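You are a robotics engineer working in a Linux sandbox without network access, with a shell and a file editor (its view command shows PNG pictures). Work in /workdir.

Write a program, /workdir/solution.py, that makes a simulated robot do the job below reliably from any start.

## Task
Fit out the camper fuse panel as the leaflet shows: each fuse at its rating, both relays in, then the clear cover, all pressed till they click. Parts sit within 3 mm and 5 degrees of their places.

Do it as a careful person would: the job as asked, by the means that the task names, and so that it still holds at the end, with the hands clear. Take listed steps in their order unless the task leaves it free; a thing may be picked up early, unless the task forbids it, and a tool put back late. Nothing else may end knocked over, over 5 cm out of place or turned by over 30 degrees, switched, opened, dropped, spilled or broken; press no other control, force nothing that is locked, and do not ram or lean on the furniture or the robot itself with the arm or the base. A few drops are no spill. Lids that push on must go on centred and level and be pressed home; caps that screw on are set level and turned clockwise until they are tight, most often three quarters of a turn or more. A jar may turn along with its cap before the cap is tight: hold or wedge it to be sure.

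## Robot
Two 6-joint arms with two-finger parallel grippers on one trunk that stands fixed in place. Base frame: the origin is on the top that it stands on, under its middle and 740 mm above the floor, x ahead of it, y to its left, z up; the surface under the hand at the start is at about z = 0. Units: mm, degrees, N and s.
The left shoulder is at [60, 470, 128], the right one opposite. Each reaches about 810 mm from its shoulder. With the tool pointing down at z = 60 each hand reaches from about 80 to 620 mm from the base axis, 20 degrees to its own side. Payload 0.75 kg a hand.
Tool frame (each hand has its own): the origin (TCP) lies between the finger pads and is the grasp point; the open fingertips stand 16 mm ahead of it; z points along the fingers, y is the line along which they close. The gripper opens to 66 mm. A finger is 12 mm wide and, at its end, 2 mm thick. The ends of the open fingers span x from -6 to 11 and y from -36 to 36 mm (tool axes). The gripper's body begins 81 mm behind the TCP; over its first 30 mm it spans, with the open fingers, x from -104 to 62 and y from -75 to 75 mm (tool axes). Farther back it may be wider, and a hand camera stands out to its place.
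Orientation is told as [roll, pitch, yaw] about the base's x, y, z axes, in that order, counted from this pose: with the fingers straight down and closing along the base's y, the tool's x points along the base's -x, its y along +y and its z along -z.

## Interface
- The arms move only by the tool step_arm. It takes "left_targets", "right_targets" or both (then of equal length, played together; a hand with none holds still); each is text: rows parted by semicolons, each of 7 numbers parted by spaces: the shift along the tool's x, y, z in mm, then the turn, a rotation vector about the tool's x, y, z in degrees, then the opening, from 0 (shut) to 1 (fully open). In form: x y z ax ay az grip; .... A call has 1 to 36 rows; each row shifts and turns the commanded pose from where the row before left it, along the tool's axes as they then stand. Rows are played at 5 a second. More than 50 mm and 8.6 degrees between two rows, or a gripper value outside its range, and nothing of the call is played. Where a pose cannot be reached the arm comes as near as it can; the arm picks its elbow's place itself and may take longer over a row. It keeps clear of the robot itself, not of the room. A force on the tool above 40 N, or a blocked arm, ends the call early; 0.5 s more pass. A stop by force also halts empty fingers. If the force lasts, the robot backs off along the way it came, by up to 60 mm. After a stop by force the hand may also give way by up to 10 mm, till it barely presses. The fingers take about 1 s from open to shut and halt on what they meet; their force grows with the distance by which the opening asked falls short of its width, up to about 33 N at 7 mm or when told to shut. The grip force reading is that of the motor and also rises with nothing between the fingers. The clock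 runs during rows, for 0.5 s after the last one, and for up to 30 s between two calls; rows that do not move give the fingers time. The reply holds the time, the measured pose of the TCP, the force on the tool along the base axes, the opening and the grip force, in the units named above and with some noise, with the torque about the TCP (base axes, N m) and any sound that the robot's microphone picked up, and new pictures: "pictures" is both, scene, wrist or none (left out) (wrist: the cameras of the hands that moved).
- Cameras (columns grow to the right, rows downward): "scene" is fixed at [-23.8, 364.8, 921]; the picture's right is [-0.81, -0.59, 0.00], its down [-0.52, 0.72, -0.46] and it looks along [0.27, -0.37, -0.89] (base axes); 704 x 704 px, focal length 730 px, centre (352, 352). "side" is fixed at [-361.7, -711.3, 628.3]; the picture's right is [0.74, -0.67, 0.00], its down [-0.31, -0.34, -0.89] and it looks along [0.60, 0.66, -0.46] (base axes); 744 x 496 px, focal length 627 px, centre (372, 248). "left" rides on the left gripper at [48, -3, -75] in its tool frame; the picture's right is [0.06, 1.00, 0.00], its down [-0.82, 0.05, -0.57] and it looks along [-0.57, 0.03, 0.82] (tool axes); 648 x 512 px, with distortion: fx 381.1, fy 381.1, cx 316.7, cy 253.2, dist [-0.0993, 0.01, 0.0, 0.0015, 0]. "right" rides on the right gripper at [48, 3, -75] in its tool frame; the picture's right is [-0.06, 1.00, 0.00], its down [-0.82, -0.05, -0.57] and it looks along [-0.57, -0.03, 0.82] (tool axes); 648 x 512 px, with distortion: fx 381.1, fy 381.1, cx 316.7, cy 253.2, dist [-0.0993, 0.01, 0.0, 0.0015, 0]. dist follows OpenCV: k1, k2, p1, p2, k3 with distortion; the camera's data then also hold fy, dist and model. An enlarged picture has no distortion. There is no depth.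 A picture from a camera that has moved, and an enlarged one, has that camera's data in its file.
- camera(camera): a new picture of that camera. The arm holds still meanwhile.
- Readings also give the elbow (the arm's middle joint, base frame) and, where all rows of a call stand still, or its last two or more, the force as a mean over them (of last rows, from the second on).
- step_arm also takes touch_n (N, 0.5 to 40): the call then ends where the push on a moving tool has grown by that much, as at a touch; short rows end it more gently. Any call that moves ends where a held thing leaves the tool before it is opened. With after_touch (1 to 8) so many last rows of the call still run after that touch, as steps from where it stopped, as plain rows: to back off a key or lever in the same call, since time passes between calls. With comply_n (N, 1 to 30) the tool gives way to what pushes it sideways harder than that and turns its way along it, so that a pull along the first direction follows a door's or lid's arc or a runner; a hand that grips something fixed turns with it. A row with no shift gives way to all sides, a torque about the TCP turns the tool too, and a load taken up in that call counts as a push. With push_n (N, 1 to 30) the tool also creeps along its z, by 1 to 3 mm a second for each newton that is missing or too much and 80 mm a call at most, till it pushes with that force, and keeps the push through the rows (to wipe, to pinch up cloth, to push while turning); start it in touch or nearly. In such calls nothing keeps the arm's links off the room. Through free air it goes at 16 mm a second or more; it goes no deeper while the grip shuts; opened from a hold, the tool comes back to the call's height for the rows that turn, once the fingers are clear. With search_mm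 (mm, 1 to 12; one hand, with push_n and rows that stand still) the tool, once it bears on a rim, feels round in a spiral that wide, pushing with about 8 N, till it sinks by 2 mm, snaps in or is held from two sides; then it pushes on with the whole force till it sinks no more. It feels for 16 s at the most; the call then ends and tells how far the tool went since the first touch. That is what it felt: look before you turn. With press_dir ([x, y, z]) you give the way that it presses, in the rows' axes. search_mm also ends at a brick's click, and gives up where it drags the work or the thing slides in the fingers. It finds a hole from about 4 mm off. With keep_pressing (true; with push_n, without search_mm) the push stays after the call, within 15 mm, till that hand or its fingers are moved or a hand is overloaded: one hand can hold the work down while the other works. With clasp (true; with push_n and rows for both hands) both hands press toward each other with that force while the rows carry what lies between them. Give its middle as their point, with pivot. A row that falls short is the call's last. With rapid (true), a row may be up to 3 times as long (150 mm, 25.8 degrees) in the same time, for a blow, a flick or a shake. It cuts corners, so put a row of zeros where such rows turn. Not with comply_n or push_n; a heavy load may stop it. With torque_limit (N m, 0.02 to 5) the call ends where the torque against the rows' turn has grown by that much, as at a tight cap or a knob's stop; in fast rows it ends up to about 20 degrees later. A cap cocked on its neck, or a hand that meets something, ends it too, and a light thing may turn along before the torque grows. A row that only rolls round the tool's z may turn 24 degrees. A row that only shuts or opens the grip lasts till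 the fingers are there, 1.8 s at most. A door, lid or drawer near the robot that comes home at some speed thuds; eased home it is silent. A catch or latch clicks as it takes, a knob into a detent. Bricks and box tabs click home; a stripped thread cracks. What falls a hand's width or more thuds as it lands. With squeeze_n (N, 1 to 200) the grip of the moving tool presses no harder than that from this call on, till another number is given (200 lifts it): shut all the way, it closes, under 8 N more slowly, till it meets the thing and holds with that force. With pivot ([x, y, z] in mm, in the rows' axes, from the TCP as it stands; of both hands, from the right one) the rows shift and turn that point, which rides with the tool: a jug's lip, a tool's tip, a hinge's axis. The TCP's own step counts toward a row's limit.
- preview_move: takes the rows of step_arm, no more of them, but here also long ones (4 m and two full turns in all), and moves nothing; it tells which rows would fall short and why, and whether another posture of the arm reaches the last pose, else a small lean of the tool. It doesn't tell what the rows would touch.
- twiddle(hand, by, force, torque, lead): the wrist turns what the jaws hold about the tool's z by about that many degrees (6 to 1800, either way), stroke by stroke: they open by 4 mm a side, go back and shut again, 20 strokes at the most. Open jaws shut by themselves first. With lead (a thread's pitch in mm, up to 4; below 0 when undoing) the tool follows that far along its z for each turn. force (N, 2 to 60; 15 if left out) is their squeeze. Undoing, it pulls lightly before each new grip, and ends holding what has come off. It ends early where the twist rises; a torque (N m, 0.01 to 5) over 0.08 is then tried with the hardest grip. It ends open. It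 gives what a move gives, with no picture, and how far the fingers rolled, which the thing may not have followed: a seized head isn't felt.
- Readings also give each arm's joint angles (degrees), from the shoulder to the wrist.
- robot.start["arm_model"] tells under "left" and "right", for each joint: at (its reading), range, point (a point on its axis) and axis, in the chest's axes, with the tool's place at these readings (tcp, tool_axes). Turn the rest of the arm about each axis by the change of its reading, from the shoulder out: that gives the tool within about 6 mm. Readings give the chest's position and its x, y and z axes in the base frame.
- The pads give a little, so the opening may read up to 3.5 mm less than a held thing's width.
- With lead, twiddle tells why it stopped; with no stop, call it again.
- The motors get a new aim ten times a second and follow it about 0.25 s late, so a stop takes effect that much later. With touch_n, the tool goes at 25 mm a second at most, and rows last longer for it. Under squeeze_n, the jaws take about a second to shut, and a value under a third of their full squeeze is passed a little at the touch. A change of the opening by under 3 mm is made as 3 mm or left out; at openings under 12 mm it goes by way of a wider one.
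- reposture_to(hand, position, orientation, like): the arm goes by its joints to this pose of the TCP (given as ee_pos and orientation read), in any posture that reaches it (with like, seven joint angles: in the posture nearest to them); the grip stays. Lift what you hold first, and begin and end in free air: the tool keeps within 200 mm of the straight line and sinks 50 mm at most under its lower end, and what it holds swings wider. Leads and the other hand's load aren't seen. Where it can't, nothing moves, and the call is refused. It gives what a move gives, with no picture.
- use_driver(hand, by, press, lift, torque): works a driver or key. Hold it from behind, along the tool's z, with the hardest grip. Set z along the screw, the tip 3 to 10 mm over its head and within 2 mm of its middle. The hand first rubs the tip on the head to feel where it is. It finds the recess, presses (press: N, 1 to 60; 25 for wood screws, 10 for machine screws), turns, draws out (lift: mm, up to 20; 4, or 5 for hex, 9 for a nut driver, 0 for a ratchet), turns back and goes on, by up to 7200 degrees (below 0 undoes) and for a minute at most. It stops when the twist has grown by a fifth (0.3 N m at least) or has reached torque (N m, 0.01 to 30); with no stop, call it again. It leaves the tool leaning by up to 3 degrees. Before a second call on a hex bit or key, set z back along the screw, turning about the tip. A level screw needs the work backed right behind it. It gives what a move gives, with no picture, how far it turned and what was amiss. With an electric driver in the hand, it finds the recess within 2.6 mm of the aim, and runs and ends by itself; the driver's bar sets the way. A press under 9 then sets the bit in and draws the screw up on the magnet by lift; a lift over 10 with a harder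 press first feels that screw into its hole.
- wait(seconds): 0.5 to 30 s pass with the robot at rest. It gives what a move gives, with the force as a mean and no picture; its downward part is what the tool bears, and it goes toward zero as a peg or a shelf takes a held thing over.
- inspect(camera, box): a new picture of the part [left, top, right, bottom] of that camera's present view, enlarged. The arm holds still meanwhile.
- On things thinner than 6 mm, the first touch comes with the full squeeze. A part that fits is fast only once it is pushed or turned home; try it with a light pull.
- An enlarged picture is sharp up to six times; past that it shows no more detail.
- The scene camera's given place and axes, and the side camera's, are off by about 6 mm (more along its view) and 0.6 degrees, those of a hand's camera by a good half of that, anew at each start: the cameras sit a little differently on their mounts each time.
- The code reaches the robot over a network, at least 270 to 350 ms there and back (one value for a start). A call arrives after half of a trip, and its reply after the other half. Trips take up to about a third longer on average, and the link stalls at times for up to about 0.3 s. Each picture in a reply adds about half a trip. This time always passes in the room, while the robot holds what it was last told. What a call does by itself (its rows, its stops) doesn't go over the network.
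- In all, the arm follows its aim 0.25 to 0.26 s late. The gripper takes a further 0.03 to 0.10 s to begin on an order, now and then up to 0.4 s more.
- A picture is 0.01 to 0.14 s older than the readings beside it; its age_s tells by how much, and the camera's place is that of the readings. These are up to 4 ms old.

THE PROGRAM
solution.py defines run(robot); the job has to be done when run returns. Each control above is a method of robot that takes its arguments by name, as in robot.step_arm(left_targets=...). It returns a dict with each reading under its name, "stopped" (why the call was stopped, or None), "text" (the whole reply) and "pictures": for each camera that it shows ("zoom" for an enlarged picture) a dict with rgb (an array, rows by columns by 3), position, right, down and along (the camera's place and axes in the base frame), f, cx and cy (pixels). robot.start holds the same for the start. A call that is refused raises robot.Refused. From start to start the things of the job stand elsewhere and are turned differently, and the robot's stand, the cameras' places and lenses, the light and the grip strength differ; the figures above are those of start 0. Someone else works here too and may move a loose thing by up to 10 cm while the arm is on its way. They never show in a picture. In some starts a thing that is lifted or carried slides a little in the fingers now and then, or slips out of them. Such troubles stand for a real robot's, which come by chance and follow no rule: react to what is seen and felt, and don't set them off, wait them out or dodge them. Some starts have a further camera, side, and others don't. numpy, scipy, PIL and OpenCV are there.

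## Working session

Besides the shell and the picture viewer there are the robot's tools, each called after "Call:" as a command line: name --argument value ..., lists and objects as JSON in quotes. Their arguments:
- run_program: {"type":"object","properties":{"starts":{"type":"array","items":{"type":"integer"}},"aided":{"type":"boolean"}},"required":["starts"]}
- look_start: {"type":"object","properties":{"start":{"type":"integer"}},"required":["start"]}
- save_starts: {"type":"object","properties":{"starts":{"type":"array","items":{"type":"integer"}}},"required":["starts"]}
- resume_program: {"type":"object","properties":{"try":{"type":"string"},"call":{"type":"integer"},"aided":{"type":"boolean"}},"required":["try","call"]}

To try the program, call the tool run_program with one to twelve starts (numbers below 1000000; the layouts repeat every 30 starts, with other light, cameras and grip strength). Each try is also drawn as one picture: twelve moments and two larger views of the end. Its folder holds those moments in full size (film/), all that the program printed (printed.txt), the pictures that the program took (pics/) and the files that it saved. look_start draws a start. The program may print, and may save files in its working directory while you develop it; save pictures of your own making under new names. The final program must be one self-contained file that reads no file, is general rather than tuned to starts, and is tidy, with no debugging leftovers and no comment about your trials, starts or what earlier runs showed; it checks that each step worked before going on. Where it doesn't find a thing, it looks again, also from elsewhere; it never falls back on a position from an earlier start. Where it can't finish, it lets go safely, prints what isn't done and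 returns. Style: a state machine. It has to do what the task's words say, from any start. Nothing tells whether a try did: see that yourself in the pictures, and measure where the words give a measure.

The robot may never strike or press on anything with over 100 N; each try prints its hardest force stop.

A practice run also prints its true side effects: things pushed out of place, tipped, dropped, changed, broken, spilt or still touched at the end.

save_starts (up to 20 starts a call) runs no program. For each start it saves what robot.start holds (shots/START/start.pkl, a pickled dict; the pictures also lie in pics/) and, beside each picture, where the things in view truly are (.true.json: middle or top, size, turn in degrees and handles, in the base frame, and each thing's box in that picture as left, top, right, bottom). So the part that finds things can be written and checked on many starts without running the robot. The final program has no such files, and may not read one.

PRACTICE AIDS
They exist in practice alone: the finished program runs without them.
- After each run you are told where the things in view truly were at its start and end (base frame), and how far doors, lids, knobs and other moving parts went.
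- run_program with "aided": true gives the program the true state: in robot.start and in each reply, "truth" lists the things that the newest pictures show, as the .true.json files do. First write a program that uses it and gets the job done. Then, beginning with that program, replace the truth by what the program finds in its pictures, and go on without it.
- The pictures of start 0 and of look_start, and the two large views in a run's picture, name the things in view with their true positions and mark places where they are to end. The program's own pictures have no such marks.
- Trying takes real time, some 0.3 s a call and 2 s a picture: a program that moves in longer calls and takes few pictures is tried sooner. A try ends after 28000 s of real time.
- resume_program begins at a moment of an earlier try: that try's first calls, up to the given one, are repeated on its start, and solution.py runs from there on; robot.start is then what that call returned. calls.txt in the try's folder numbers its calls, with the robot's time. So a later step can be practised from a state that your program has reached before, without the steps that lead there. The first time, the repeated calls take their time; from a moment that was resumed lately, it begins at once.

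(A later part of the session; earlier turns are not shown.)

```bash
cd /workdir; cat src/h_kin.py src/i_arm.py src/j_room.py src/k_bench.py
```

```text
# ---------------------------------------------------------------------------
# The arm's geometry
# ---------------------------------------------------------------------------
def turn_y(angle):
    c, s = np.cos(np.radians(angle)), np.sin(np.radians(angle))
    return np.array([[c, 0, s], [0, 1, 0], [-s, 0, c]])


def turn_z(angle):
    c, s = np.cos(np.radians(angle)), np.sin(np.radians(angle))
    return np.array([[c, -s, 0], [s, c, 0], [0, 0, 1]])


class Linkage:
    """Six joints: waist, shoulder, elbow, and a wrist whose three axes meet."""

    def __init__(self, model, chest):
        moving = [i for i, (low, high) in enumerate(model["range"]) if high > low]
        self.moving = moving
        self.limits = np.array(model["range"])[moving]
        points = np.array(model["point"])[moving] + chest
        self.sense = np.sign(model["axis"][0][2])
        self.shoulder = points[1]
        self.upper, self.fore = norm(points[2] - points[1]), norm(points[4] - points[2])
        self.hand = norm(model["tcp"] + np.array(chest) - points[4])
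        rise = np.degrees(np.arccos((points[2] - points[1])[2] / self.upper))
        waist = np.radians(self.sense * model["at"][0])
        ahead = (points[2] - points[1])[:2] @ [np.cos(waist), np.sin(waist)]
        self.crook = np.copysign(rise, ahead) - model["at"][1]

    def chain(self, q):
        """The tool's pose, and each joint's place and axis."""
        waist = turn_z(self.sense * q[0])
        fore = waist @ turn_y(q[1] + q[2])
        rolled = fore @ turn_z(self.sense * q[3])
        tool = rolled @ turn_y(q[4]) @ turn_z(self.sense * q[5])
        elbow = self.shoulder + (waist @ turn_y(q[1] + self.crook))[:, 2] * self.upper
        wrist = elbow + fore[:, 2] * self.fore
        places = np.array([self.shoulder, self.shoulder, elbow, wrist, wrist, wrist])
        axes = np.array([self.sense * waist[:, 2], waist[:, 1], waist[:, 1],
                         self.sense * fore[:, 2], rolled[:, 1], self.sense * tool[:, 2]])
        return frame(tool, wrist + tool[:, 2] * self.hand), places, axes

    def pose(self, q):
        return self.chain(q)[0]

    def joints(self, pose, margin=0.0, longest=None, strict=True):
        """The joint angles for a tool pose, elbow up; None where it is out of reach."""
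        x, y, z = pose[:3, 3] - pose[:3, 2] * self.hand - self.shoulder
        span = np.sqrt(x * x + y * y + z * z)
        if strict and not 150 < span < (longest or 598.0):
            return None
        waist = np.degrees(np.arctan2(y, x))
        lean = np.degrees(np.arctan2(np.hypot(x, y), z))
        a, b = self.upper, self.fore
        span = min(span, a + b - 3 if longest is None else longest)
        upper = lean - np.degrees(np.arccos((a * a + span * span - b * b) / (2 * a * span)))
        fore = lean + np.degrees(np.arccos((b * b + span * span - a * a) / (2 * b * span)))
        rest = (turn_z(waist) @ turn_y(fore)).T @ pose[:3, :3]
        roll, pitch, spin = np.degrees([np.arctan2(rest[1, 2], rest[0, 2]),
                                        np.arccos(np.clip(rest[2, 2], -1, 1)),
                                        np.arctan2(rest[2, 1], -rest[2, 0])])
        q = np.array([self.sense * waist, upper - self.crook, fore - upper + self.crook,
                      self.sense * roll, pitch, self.sense * spin])
        within = (q > self.limits[:, 0] + margin).all() and (q < self.limits[:, 1] - margin).all()
        return q if within or not strict else None


def read_pose(reply, side):
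    turn = Rotation.from_euler("xyz", reply[side + "_orientation"], degrees=True).as_matrix()
    return frame(turn @ TOOL_DOWN, reply[side + "_ee_pos"])


def tool_pose(point, yaw, tilt=0.0):
    """The tool pointing down at this yaw; a tilt above 0 lowers the hand camera's side."""
    return frame(turn_z(yaw) @ TOOL_DOWN @ turn_y(-tilt), point)


# ---------------------------------------------------------------------------
# An arm: what its readings are off by, and moves that allow for its friction
# ---------------------------------------------------------------------------
FULL_OPENING = 66.0
# Edges of the finger on the +y side, from its inner face: tip, inner back, outer front.
FINGER_EDGES = np.array([[(11.3, 0.1, 16.2), (-1.6, 0.0, 16.0)],
                         [(-1.6, 0.0, 16.0), (-16.6, 4.2, -24.8)],
                         [(9.4, 4.7, 10.0), (15.4, 17.75, -20.0)]])
KNUCKLE = np.array([(21, 8, -52), (21, 120, -52), (-35, 9, -75), (-35, 120, -75)])
OFFSET_SIGMA = np.array([2.0, 0.4, 0.4, 4.0, 3.0, 3.0])
MOUNT_SIGMA = np.array([0.3, 0.3, 0.3, 3.0, 3.0, 4.0])
FINGER_MOUNT_SIGMA = np.array([0.3, 0.3, 0.3, 0.4, 0.3, 0.6])
STAND_SIGMA = np.array([0.15, 0.15, 0.15, 1.0, 1.0, 1.0])
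JOINT_FRICTION = np.array([0.12, 0.8, 0.42, 0.05, 0.2, 0.15])
STIFFNESS = np.array([2.0, 4.6, 4.0, 1.3, 1.0, 0.3])  # N m per degree


class Halted(Exception):
    """A move through what should have been free air was stopped."""


class Arm:
    def __init__(self, robot, side):
        self.robot, self.side = robot, side
        start = robot.start
        self.linkage = Linkage(start["arm_model"][side], start["chest position"])
        self.reply = start
        self.command = read_pose(start, side)
        self.opening = FULL_OPENING
        self.optics = View(start["pictures"][side])
        self.lens = inv(self.command) @ self.optics.told
        self.offsets = np.zeros(6)
        self.mount, self.mount_prior = np.zeros(6), (np.zeros(6), MOUNT_SIGMA)
        self.stand = np.zeros(6)
        self.lag = {1: JOINT_FRICTION.copy(), -1: -JOINT_FRICTION}
        self.sightings = []
        self.bench_colour = WOOD

    # --- where it is -------------------------------------------------------
    def angles(self, pose):
        return self.linkage.joints(pose, strict=False)

    def true_pose(self, q):
        return untwist(self.stand) @ self.linkage.pose(q + self.offsets)

    def joints_for(self, pose, **limits):
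        """The readings at which the tool truly has this pose; None if out of reach."""
        q = self.linkage.joints(inv(untwist(self.stand)) @ pose, **limits)
        return None if q is None else q - self.offsets

    @property
    def q(self):
        return self.angles(read_pose(self.reply, self.side))

    @property
    def pose(self):
        return self.true_pose(self.q)

    @property
    def width(self):
        return self.reply[self.side + "_grip_width"]

    @property
    def force(self):
        return np.array(self.reply[self.side + "_force"])

    @property
    def camera(self):
        return untwist(self.mount) @ self.lens

    def place_view(self, view):
        """Gives a picture of this hand its camera's true pose, and marks the fingers in it."""
        view.arm, view.q = self, self.angles(view.told @ inv(self.lens))
        view.tool = self.true_pose(view.q)
        view.pose, view.bench = view.tool @ self.camera, self.bench_colour
        view.hidden[:] = 0
        for side in (-1, 1):
            finger = view.tool @ np.diag([1.0, side, 1.0, 1.0]) @ shift(y=view.width / 2)
            margin = view.focal[0] * 0.012
            view.hide(finger, np.vstack([FINGER_EDGES.reshape(-1, 3), (21.8, 31.7, -52)]), margin)
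            view.hide(finger, np.vstack([FINGER_EDGES[1], KNUCKLE]) + [0, 1, 0], margin)
        return view

    def look(self, point=None, radius=0.0):
        """A picture of the hand's camera: all of it, or enlarged round a point in the room."""
        if point is None:
            picture = self.robot.camera(camera=self.side)["pictures"][self.side]
        else:
            point, size = apply(inv(self.pose @ self.camera), point), self.optics.size
            half = np.clip(radius * self.optics.focal[0] / max(point[2], 30), 50, size.min() / 2)
            middle = np.clip(self.optics.project(point), half, size - half)
            box = [int(edge) for edge in (*(middle - half), *(middle + half))]
            picture = self.robot.inspect(camera=self.side, box=box)["pictures"]["zoom"]
        view = View(picture)
        view.width = self.width
        return self.place_view(view)

    def find_fingers(self, views):
        """Learns how the camera sits on its mount from the open fingers' outline."""
        image = np.max([np.log(view.grey + 20) for view in views], axis=0)
        points, directions, middles = [], [], []
        for side in (-1, 1):
            edges = (FINGER_EDGES + [0, views[0].width / 2, 0]) * [1, side, 1]
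            for (a, b), count in zip(edges, (6, 10, 10)):
                points += list(a + np.outer(np.linspace(0.15, 0.85, count), b - a))
                directions += [(b - a) / norm(b - a)] * count
                middles += [edges.mean((0, 1))] * count
        points, directions, middles = map(np.array, (points, directions, middles))
        view = copy.copy(views[0])
        view.pose, view.hidden = np.eye(4), np.zeros_like(view.hidden)
        pose = np.eye(4)
        for reach in (40, 25, 12, 6, 4):
            pixels, normals, values, shown = cross_profiles(view, image, inv(self.lens) @ pose,
                                                            points, directions, reach, middles)
            offsets, good = best_steps(values[:, 2:] - values[:, :-2], shown, 0.25)
            view.pose = self.lens
            pose, error, _ = solve_pose(view, pose, points[good],
                                        (pixels + offsets[:, None] * normals)[good], normals[good],
                                        np.eye(4), MOUNT_SIGMA, reach * 0.15)
            view.pose = np.eye(4)
        if (abs(error) < 0.7).sum() > 0.7 * len(points):
            self.mount = twist(inv(pose))
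            self.mount_prior = (self.mount.copy(), FINGER_MOUNT_SIGMA)

    # --- moving ------------------------------------------------------------
    def send(self, poses, hold=0, **options):
        """Plays a path of commanded poses, then `hold` still rows."""
        grip = float(np.clip(self.opening / FULL_OPENING, 0, 1))
        steps = []
        for pose in poses:
            step = twist(inv(self.command) @ pose)
            parts = int(max(norm(step[:3]) / 8.0, norm(step[3:]) / 45.0)) + 1
            path = [self.command @ untwist(step * i / parts) for i in range(parts + 1)]
            steps += [twist(inv(a) @ b) for a, b in zip(path, path[1:])]
            self.command = pose
        steps += [np.zeros(6)] * hold
        for first in range(0, len(steps), 36):
            rows = ";".join(" ".join(f"{value:.3f}" for value in (*step[3:], *step[:3], grip))
                            for step in steps[first:first + 36])
            self.reply = self.robot.step_arm(**{self.side + "_targets": rows}, **options)
            if self.reply["stopped"]:
                self.command = read_pose(self.reply, self.side)
                break
        return self.reply

    def follow(self, path, hold=1, **options):
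        """Goes through joint readings, leading each joint by what it has been seen to lag."""
        begin = self.q
        lead = self.angles(self.command) - begin
        poses, turning_point, heading = [], begin.copy(), np.zeros(6)
        for q in path:
            moved = abs(q - turning_point) > 0.04
            heading[moved] = np.sign(q - turning_point)[moved]
            turning_point[moved] = q[moved]
            wanted = np.where(heading > 0, self.lag[1], np.where(heading < 0, self.lag[-1], lead))
            poses.append(self.linkage.pose(q + wanted))
        self.send(poses, hold, **options)
        if not self.reply["stopped"] and not options.keys() & {"touch_n", "push_n"}:
            lag = self.angles(self.command) - self.q
            for sense in (1, -1):
                slid = (heading == sense) & (abs(self.q - begin) > 0.15)
                stuck = (heading == sense) & ~slid & (sense * (lag - self.lag[sense]) > 0)
                self.lag[sense] += np.where(slid, 0.7, 1.0 * stuck) * (lag - self.lag[sense])
        return self.reply

    def line(self, target, step=12.0):
        """Joint readings along the straight way to a true pose."""
        here = self.pose
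        way = twist(inv(here) @ target)
        count = int(max(norm(way[3:]) / step, norm(way[:3]) / 5.0)) + 1
        return [self.joints_for(between(here, target, i / count), strict=False)
                for i in range(1, count + 1)]

    def move(self, target, step=12.0, **options):
        return self.follow(self.line(target, step), **options)

    def settle(self, target, within=0.8):
        for _ in range(3):
            if norm(self.pose[:3, 3] - target[:3, 3]) > within:
                self.move(target, 3)
        return norm(self.pose[:3, 3] - target[:3, 3])

    def relax(self):
        """Takes all push out of the command, so that the hand stays put when it lets go."""
        self.send([self.linkage.pose(self.q + (self.lag[1] + self.lag[-1]) / 2)], 1)

    def bear_down(self, pose, point, lead, force):
        """Commands the joints as far beyond a pose as gives this downward force at a point."""
        q = self.joints_for(pose, strict=False)
        tool, places, axes = self.linkage.chain(q)
        torques = np.cross(axes, apply(tool, point) - places) @ (-force * UP) / 1000
        return self.send([self.linkage.pose(q + lead + torques / STIFFNESS)], 2)

    def grip(self, opening, hold=2, **options):
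        self.opening = opening
        return self.send([], hold, **options)


def calibrate(arms, panel):
    """Fits the arms' joint offsets and camera mounts, and the panel's pose, to all sightings."""
    arms = [arm for arm in arms if arm.sightings]

    def misfit(x):
        pose = flat(*x[:3])
        terms = []
        for arm, own in zip(arms, x[3:].reshape(-1, 3, 6)):
            offsets, mount, stand = own
            camera, base = untwist(mount) @ arm.lens, inv(pose) @ untwist(stand)
            terms += [offsets / OFFSET_SIGMA, (mount - arm.mount_prior[0]) / arm.mount_prior[1],
                      stand / STAND_SIGMA]
            terms += [weight @ twist(inv(base @ arm.linkage.pose(q + offsets) @ camera @ seen))
                      for q, seen, weight in arm.sightings]
        return np.concatenate(terms)

    first = np.concatenate([[panel[0, 3], panel[1, 3], yaw_of(panel)]]
                           + [np.r_[arm.offsets, arm.mount, arm.stand] for arm in arms])
    x = least_squares(misfit, first, loss="soft_l1", f_scale=2.0, max_nfev=15, ftol=1e-4).x
    for arm, own in zip(arms, x[3:].reshape(-1, 3, 6)):
        arm.offsets, arm.mount, arm.stand = own.copy()
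    return flat(*x[:3])


def sighting(view, pose, firmness):
    """What one picture tells of the panel: joint readings, pose in the camera, weight."""
    spread = 4 * inv(firmness) + np.diag([0.06, 0.1, 0.05, 0.25, 0.25, 0.25]) ** 2
    return view.q, inv(view.pose) @ pose, np.linalg.cholesky(inv(spread)).T


# ---------------------------------------------------------------------------
# Keeping clear: the hand as points, and what stands in the room as blocks
# ---------------------------------------------------------------------------
# Sections of a finger: z, its x from and to, its thickness, and the room it is given.
FINGER_SECTIONS = [(16, -3, 11.5, 2, 0), (10, -6, 12, 4.7, 0), (2, -8, 13, 8.2, 0.5),
                   (-8, -11, 14, 12.5, 1), (-20, -16, 16, 18, 2), (-35, -22, 18, 24, 3),
                   (-52, -28, 22, 32, 4), (-68, -35, 22, 40, 5)]
PAD = np.array([4.9, 0.0, 8.0])
FINGERTIP = np.array([4.9, 0.0, 16.0])


@functools.lru_cache(maxsize=None)
def hand_points(opening):
    """Points on the hand in the tool's axes, each with the room it needs as a fourth number."""
    fingers = [(x, side * (opening / 2 + y), z, room)
               for z, back, front, thickness, room in FINGER_SECTIONS for side in (-1, 1)
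               for x in np.linspace(back, front, 3) for y in (0, thickness)]
    body = np.vstack([surface_points((-104, -75, -111), (62, 75, -81), 31),
                      surface_points((-104, -35, -160), (62, 35, -130), 60),
                      surface_points((-35, -35, -235), (35, 35, -190), 80)])
    return np.vstack([fingers, np.c_[body, np.full(len(body), 7.0)]])


class Blocks:
    """Obstacles, each given by a pose and its low and high corner."""

    def __init__(self, blocks):
        poses, low, high = (np.array(column, float) for column in zip(*blocks))
        self.turns = poses[:, :3, :3]
        self.middles = poses[:, :3, 3] + np.einsum("nij,nj->ni", self.turns, (low + high) / 2)
        self.halves = (high - low) / 2

    def gaps(self, points):
        """Each point's distance from the nearest block; below 0 inside one."""
        beyond = abs((points - self.middles[:, None]) @ self.turns) - self.halves[:, None]
        return (norm(np.maximum(beyond, 0), axis=2) + np.minimum(beyond.max(axis=2), 0)).min(0)

    def room_for(self, pose, points):
        return (self.gaps(apply(pose, points[:, :3])) - points[:, 3]).min()

# ---------------------------------------------------------------------------
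# What is known of the bench
# ---------------------------------------------------------------------------
class Bench:
    def __init__(self, arms):
        self.panel = self.leaflet = self.wood = None
        self.holders = []
        self.parts = parts_in_order()
        self.spare = Part("spare fuse", "purple", FUSE, None)
        self.robot_blocks = [(np.eye(4), (-48, -48, 0), (48, 48, 75)),
                             (np.eye(4), (-25, -25, 0), (25, 25, 1000))]
        self.robot_blocks += [(shift(*arm.linkage.shoulder[:2]), (-110, -105, 0), (105, 105, 25))
                              for arm in arms]

    def blocks(self, without=None):
        found = [(np.eye(4), (-2000, -2000, -200), (2000, 2000, 0))] + self.robot_blocks
        if self.panel is not None:
            found += [(self.panel, low, high) for low, high in PANEL_BOXES]
        if self.leaflet is not None:
            found += [(self.leaflet @ LEAFLET_SLOPE, (-4, -218, 0), (10, 218, 302)),
                      (self.leaflet, (110, -218, 0), (200, 218, 215))]
        found += [(pose, shape.low, shape.high) for shape, pose in self.holders]
        for part in self.parts + [self.spare]:
            if part is without or part.pose is None:
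                continue
            shape = part.shape
            if part.rough and shape is not COVER:
                half = 11 if shape is FUSE else 20
                found.append((flat(*part.pose[:2, 3], 0), (-half, -half, 0), (half, half, 44)))
            else:
                found.append((part.pose, shape.all_points.min(axis=0), shape.high))
        return Blocks(found)

    def support(self, point):
        """The height of the bench, a holder or the panel under a point."""
        tops = [(self.panel, low, high) for low, high in PANEL_BOXES[:2]]
        tops += [(pose, shape.low, shape.high) for shape, pose in self.holders]
        heights = [0.0]
        for pose, low, high in tops:
            local = apply(inv(pose), point)[:2]
            if (local > low[:2]).all() and (local < high[:2]).all():
                heights.append(high[2])
        return max(heights)

    def is_bare(self, points):
        """Whether bare wood was seen under all these points."""
        rows, columns = np.rint((points[:, :2] - [MAP_X[0], MAP_Y[0]]) / CELL).astype(int).T
        inside = (rows >= 0) & (rows < len(MAP_X)) & (columns >= 0) & (columns < len(MAP_Y))
        return inside.all() and self.wood[rows, columns].min() > 0

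    def find_leaflet(self, views):
        score, pose = spot_area(bench_map(views, "white", 0), np.array([0, -212]),
                                np.array([30, 212]), range(-42, 43, 3))
        if score > 0.25:
            self.leaflet = pose

    def read(self, views):
        """Finds where the loose things are in pictures that together show the bench."""
        for view in views:
            for pose, low, high in self.robot_blocks[:1] + self.robot_blocks[2:]:
                view.hide(pose, corners(low, high), 3)
            view.hide(self.panel, LABEL, 4)
            for part in self.parts:
                if part.fitted:
                    view.hide(part.pose, part.shape.points, 4)
        self.find_leaflet(views)
        for view in views:
            if self.leaflet is not None:
                view.hide(self.leaflet, LEAFLET_POINTS, 8)
        self.wood = blur(bench_map(views, "wood", 0), 2)
        self.find_holders(views)
        self.find_loose_parts(views)

    def find_holders(self, views):
        brown = bench_map(views, "brown", 18)
        cells = np.stack(np.meshgrid(MAP_X, MAP_Y, [10.0], indexing="ij"), -1).reshape(-1, 3)
        self.holders = []
        for shape in (FUSE_HOLDER, RELAY_HOLDER):
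            score, pose = spot_area(brown, shape.low[:2], shape.high[:2], range(0, 180, 3))
            if score > 0.3:
                self.holders.append((shape, pose))
                covered = Blocks([(pose, shape.low, shape.high)]).gaps(cells) < 5
                brown[covered.reshape(brown.shape)] = -1

    def find_loose_parts(self, views):
        cover = self.parts[-1]
        if not cover.fitted:
            score, pose = spot_area(bench_map(views, "clear", 20), COVER.low[:2], COVER.high[:2],
                                    range(0, 180, 3))
            cover.pose, cover.rough = pose if score > 0.25 else None, True
        loose = [part for part in self.parts[:-1] + [self.spare] if not part.fitted]
        for colour in dict.fromkeys(part.colour for part in loose):
            alike = [part for part in loose if part.colour == colour]
            if colour == "grey":
                views = [view.without(cover.pose, COVER.points) for view in views]
            places = spot_patches(views, colour, *((12, 18) if colour == "grey" else (8, 30)))
            places = [place for _, place in sorted(places, key=lambda item: -self.odds(*item))]
            for part in alike:
                part.rough = True
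                part.pose = part.shape.placed(np.eye(4), places.pop(0)) if places else None
            for part in alike:
                part.other_places = places[:3]

    def odds(self, score, place):
        """Things on a holder are likely to belong to the job, those far from the panel less so."""
        held = self.support(place) == HOLDER_Z
        return score * (1 + held) / (1 + (norm(place[:2] - self.panel[:2, 3]) / 330) ** 6)
```

```bash
cd /workdir; cat src/l_plan.py src/m_moves.py
```

```text
# ---------------------------------------------------------------------------
# Choosing an arm and a grip, and a place to set a part down if one grip can't do
# ---------------------------------------------------------------------------
STEEPEST = 56.0
STAND_OFF = 35.0
PROUD = 5.0
GOOD_ENOUGH = 4.0
TOPPLE = 12.0


class Grip:
    """`hold` is the part's pose in the tool's axes."""

    def __init__(self, hold, width, cost=0.0, spare=14):
        self.hold, self.width, self.cost = hold, width, cost
        self.opening = int(width + spare)

    def tool(self, pose):
        return pose @ inv(self.hold)


@functools.lru_cache(maxsize=None)
def grips_for(shape, up):
    """The grips on a shape that rests with `up`, in its own axes, pointing up."""
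    up = np.array(up) / norm(up)
    lowest = (shape.points @ up).min()
    tips = np.array([(x, 0, 16) for x in FINGER_SECTIONS[0][1:3]])
    angles = (0, 10, 20) if shape is COVER else (0, 10, 20, 28, 35, 45, 55, 70, 90, 135, 145, 180)
    found = []
    for axis, angle, flip in itertools.product((0, 1), {*angles, *(-a for a in angles)}, (1, -1)):
        closing = flip * np.eye(3)[axis]
        ahead = rot(angle * np.eye(3)[axis]) @ -UP
        width = shape.size[axis]
        if (width > FULL_OPENING - 10 or abs(closing @ up) > 0.5
                or -ahead @ up < np.cos(np.radians(STEEPEST))):
            continue
        turn = np.c_[np.cross(closing, ahead), closing, ahead]
        for along in (0, -30, 30) if shape is COVER else (0,):
            pad = np.array([0, along, shape.high[2] - {FUSE: 8, RELAY: 12, COVER: 13}[shape]])
            tool = frame(turn, pad) @ shift(*-PAD)
            raised = max(0.0, lowest + 0.8 - (apply(tool, tips) @ up).min())
            cost = abs(along) / 40 + (3 if width < 15 else 0) + (0.3 if axis else 0)
            tool = shift(*(raised * up)) @ tool
            found.append(Grip(inv(tool), width, cost))
            if -ahead @ up > 0.99:
                found.append(Grip(inv(tool), width, cost + 1, spare=7))
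            if -ahead @ up > 0.99 and shape is RELAY:
                found += [Grip(inv(tool @ shift(z=-15)), width, cost + 2 + 1 / spare, spare)
                          for spare in (7, 12)]
    return found


def lean_of(tool):
    return np.degrees(np.arccos(np.clip(-tool[2, 2], -1, 1)))


def awkwardness(arm, tool):
    """How badly a tool pose suits an arm; infinite if it is out of reach."""
    q = arm.joints_for(tool, margin=7, longest=592)
    if q is None or q[4] < 14:
        return np.inf
    return ramp(q[2], 50, 30) + ramp(q[4], 35, 14) + (lean_of(tool) / 40) ** 2


def strain(arm, tool, opening, blocks):
    """The cost of working at a tool pose, with the ways to it from above and from behind."""
    if lean_of(tool) > STEEPEST + 1:
        return np.inf
    cost = awkwardness(arm, tool)
    if cost < np.inf:
        cost = max(cost, awkwardness(arm, shift(z=STAND_OFF) @ tool),
                   awkwardness(arm, tool @ shift(z=-STAND_OFF)))
    if cost < np.inf:
        room = min(blocks.room_for(tool @ shift(z=-back), hand_points(opening)) for back in (0, 12))
        cost += 0 if room > 0 else 3 - 2 * room if room > -2.5 else np.inf
    return cost


class Plan:
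    """Which arm takes a part how, and the pose to which it brings it."""

    def __init__(self, cost=np.inf, arm=None, grip=None, target=None):
        self.cost, self.arm, self.grip, self.target = cost, arm, grip, target
        self.final = False


class Planner:
    def __init__(self, bench, arms, active, part):
        self.bench, self.arms, self.active, self.part = bench, arms, active, part
        self.shape = part.shape
        self.blocks = bench.blocks(without=part)
        self.goals = [shift(z=PROUD) @ bench.panel @ part.seat @ twin for twin in self.shape.twins]
        self.endings = {}

    def grips(self, pose):
        return grips_for(self.shape, tuple(pose[2, :3].round(1)))

    def strain(self, arm, grip, pose):
        return strain(arm, grip.tool(pose), grip.opening, self.blocks)

    def ending(self, arm, grip):
        if (arm, grip) not in self.endings:
            self.endings[arm, grip] = min(((self.strain(arm, grip, goal), goal) for goal in self.goals),
                                          key=lambda item: item[0])
        return self.endings[arm, grip]

    def direct(self, pose):
        """The best way from this pose into the panel with one grip."""
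        best = Plan()
        for arm, grip in itertools.product(self.arms, self.grips(pose)):
            cost, goal = self.ending(arm, grip)
            cost += grip.cost + (0 if arm is self.active else 0.4)
            if cost < best.cost:
                cost += self.strain(arm, grip, pose)
                if cost < best.cost:
                    best = Plan(cost, arm, grip, goal)
        best.final = True
        return best

    def prospect(self, pose):
        """The cost of going on from this pose: into the panel, or else toward standing it up."""
        if self.shape is FUSE and pose[2, 2] > 0.9:
            return TOPPLE
        cost = self.direct(pose).cost
        if cost == np.inf and self.shape is RELAY and abs(pose[2, 2]) < 0.5:
            cost = 6 + min([self.strain(arm, grip, pose) for arm in self.arms
                            for grip in self.grips(pose) if grip.hold[2, 2] < -0.5], default=np.inf)
        return cost

    def stations(self):
        """For each of some bare places, nearest first, the poses in which the part could rest."""
        shape, here = self.shape, self.shape.centre(self.part.pose)
        turns = [(0, 0, 0), (90, 0, 0), (-90, 0, 0), (0, 90, 0), (0, -90, 0)]
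        rests = [frame(turn) for turn in turns[:{COVER: 1, FUSE: 3, RELAY: 5}[shape]]]
        ring = np.array([turn_z(yaw)[:, 0] * r for yaw in range(0, 360, 30) for r in (0, 32)])
        places = [np.array([x, y, 0.0]) for x in range(140, 480, 40) for y in range(-480, 340, 40)]
        for place in sorted(places, key=lambda place: norm(place - here)):
            if self.bench.is_bare(place + ring) and self.blocks.gaps(place + ring + 15 * UP).min() > 12:
                poses = [shape.placed(flat(0, 0, yaw) @ rest, place)
                         for rest in rests for yaw in range(0, 360, 30)]
                yield [shift(z=-apply(pose, shape.all_points)[:, 2].min()) @ pose for pose in poses]

    def by_station(self, picks, best):
        """Improves on a plan by setting the part down on the way, with one of these picks."""
        for tried, station in enumerate(self.stations()):
            if not picks or tried > 40 or (tried > 6 and best.cost < picks[0][0] + GOOD_ENOUGH + 1):
                break
            for rest in station:
                usable = [pick for pick in picks if lean_of(pick[2].tool(rest)) < STEEPEST]
                onward = 1.5 + self.prospect(rest) if usable else np.inf
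                for cost, arm, grip in usable:
                    if cost + onward < best.cost:
                        cost += onward + self.strain(arm, grip, shift(z=2) @ rest)
                        if cost < best.cost:
                            best = Plan(cost, arm, grip, rest)
        return best if best.cost < np.inf else None

    def plan(self):
        pose = self.part.pose
        best = self.direct(pose)
        if best.cost < GOOD_ENOUGH:
            return best
        picks = [(self.strain(arm, grip, pose) + grip.cost, arm, grip)
                 for arm in self.arms for grip in self.grips(pose)]
        picks.sort(key=lambda pick: pick[0])
        return self.by_station([pick for pick in picks if pick[0] < np.inf], best)

# ---------------------------------------------------------------------------
# Getting about
# ---------------------------------------------------------------------------
RELUCTANCE = [0.1, 2.0, 0.1, 0.5, 0.1, 0.1]  # to use a joint for fine moves
# Ways round obstacles: how far the hand rises, and how far it draws back to its shoulder.
DETOURS = [(0, 0), (30, 0), (65, 0), (65, 60), (120, 0), (120, 90), (190, 60), (150, 180), (230, 180)]


def joint_path(arm, stops, pace):
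    """Joint readings, one for each row, that ease from each stop to the next."""
    path = []
    for a, b in zip(stops, stops[1:]):
        way = twist(inv(arm.linkage.pose(a)) @ arm.linkage.pose(b))
        rows = max(abs(b - a).max() / 4.5, norm(way[:3]) / 4.5, norm(way[3:]) / 24) / pace
        count = int(rows + 1.5 * min(rows, 1)) + 1
        path += [a + (b - a) * (1 - np.cos(np.pi * i / count)) / 2 for i in range(1, count + 1)]
    return path


def path_room(arm, path, blocks, points):
    """The least room to spare along a path; less is asked for near its ends."""
    poses = [arm.true_pose(q) for q in path]
    room = []
    for q, pose in zip(path, poses):
        elbow, wrist = arm.linkage.chain(q)[1][2:4]
        forearm = np.linspace(elbow, wrist, 6)
        room.append(min(blocks.room_for(pose, points), blocks.gaps(forearm).min() - 35))
    places = np.array([pose[:3, 3] for pose in poses])
    wanted = np.min([np.full(len(path), 15.0)] + [
        room[end] - 1 + 0.25 * norm(places - places[end], axis=1) for end in (0, -1)], axis=0)
    return (room - wanted).min()


def travel(arm, target, blocks, load=None):
    """Takes the hand, and the points of its load, to a pose by a way that is clear."""
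    points = hand_points(int(max(arm.width, arm.opening)))
    if load is not None:
        points = np.vstack([points, np.c_[load, np.zeros(len(load))]])
    first, last = arm.q, arm.joints_for(target, strict=False)
    best = (-np.inf, None)
    for rise, back in DETOURS:
        stops = [first]
        for pose in (arm.pose, target) if rise else ():
            inward = (arm.linkage.shoulder - pose[:3, 3]) * [1, 1, 0]
            via = shift(*(inward / norm(inward) * min(back, norm(inward) - 200) + rise * UP)) @ pose
            stops.append(arm.joints_for(via, strict=False, longest=592))
        if any(q[4] < 5 for q in stops[1:]):
            continue
        path = joint_path(arm, stops + [last], 1.0 if load is None else 0.75)
        room = path_room(arm, [first] + path, blocks, points)
        if room > best[0]:
            best = (room, path)
        if room >= 0:
            break
    if arm.follow(best[1], hold=2)["stopped"] or norm((arm.pose - target)[:3, 3]) > 20:
        raise Halted


def aimed(arm, point, distance, yaw, tilt):
    """The tool pose from which the hand's camera sees a point clear of the fingers."""
    tool = tool_pose((0, 0, 0), yaw, tilt)
    camera = tool @ arm.camera
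    ray = camera[:3, :3] @ (0, -0.36, 1)
    return shift(*(point - camera[:3, 3] - ray / norm(ray) * distance)) @ tool


def nearest_pose(arms, active, poses_for, blocks, opening, room):
    """Of some tool poses, the arm and pose that are easiest to get to; None if there are none."""
    best = (np.inf, None)
    for arm in arms:
        for tool in poses_for(arm):
            cost = awkwardness(arm, tool)
            if cost < best[0]:
                cost += abs(arm.joints_for(tool) - arm.q).max() / 150 if arm is active else 1.5
                if cost < best[0] and blocks.room_for(tool, hand_points(opening)) > room:
                    best = (cost, (arm, tool))
    return best[1]


class Descent:
    """Brings a point of the tool straight down onto its place, and then bears on it.

    The joints stick and slip, so the command is only ever shifted by what is still missing.
    """

    def __init__(self, arm, target, point):
        self.arm, self.target, self.point = arm, target, point
        self.force = self.sunk = 0.0
        self.clicked = False

    @property
    def offset(self):
        return apply(self.arm.pose, self.point) - apply(self.target, self.point)

    @property
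    def height(self):
        return self.offset[2]

    def nudge(self, way, force=0.0, hold=1):
        """Shifts the command to move the point this way, and to push down this much harder."""
        arm = self.arm
        tool, places, axes = arm.linkage.chain(arm.q)
        levers = np.cross(axes, apply(tool, self.point) - places)
        motion = np.vstack([np.radians(levers.T), 0.5 * axes.T, np.diag(RELUCTANCE)])
        wanted = np.r_[way, 0.15 * rotvec(self.target @ inv(arm.pose)), np.zeros(6)]
        turns = np.linalg.lstsq(motion, wanted, rcond=None)[0] - force * levers[:, 2] / 1000 / STIFFNESS
        reply = arm.send([arm.linkage.pose(arm.angles(arm.command) + turns)], hold)
        self.clicked |= any(sound in reply["text"] for sound in ("heard: snap", "heard: click"))
        return not reply["stopped"]

    def touch(self, lowest=0.6):
        """Lowers the point till it is at this height over its place, or something stops it."""
        arm = self.arm
        for height in (22, 12) if self.height < 22 else (12,):
            if arm.move(shift(z=height) @ self.target, 5)["stopped"]:
                raise Halted
        unloaded, unspent = arm.force[2], 0.0
        for _ in range(16):
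            before = self.offset
            if before[2] < lowest or unspent > 7 or (unspent > 2 and arm.force[2] > max(unloaded, 2) + 8):
                break
            step = 2.5 if before[2] > 6 else 1.5
            if not self.nudge(np.r_[-0.7 * before[:2], -step]):
                raise Halted
            sunk = before[2] - self.height
            unspent = max(0.0, unspent + step - 2 * sunk)

    def bear(self, force):
        """Pushes down with this force; tells whether the arm went on without a stop."""
        before = self.height
        more, self.force = force - self.force, force
        if not self.nudge(np.r_[-0.5 * self.offset[:2], -self.sunk], more, 2):
            return False
        self.sunk = max(0.0, before - self.height)
        return True
```

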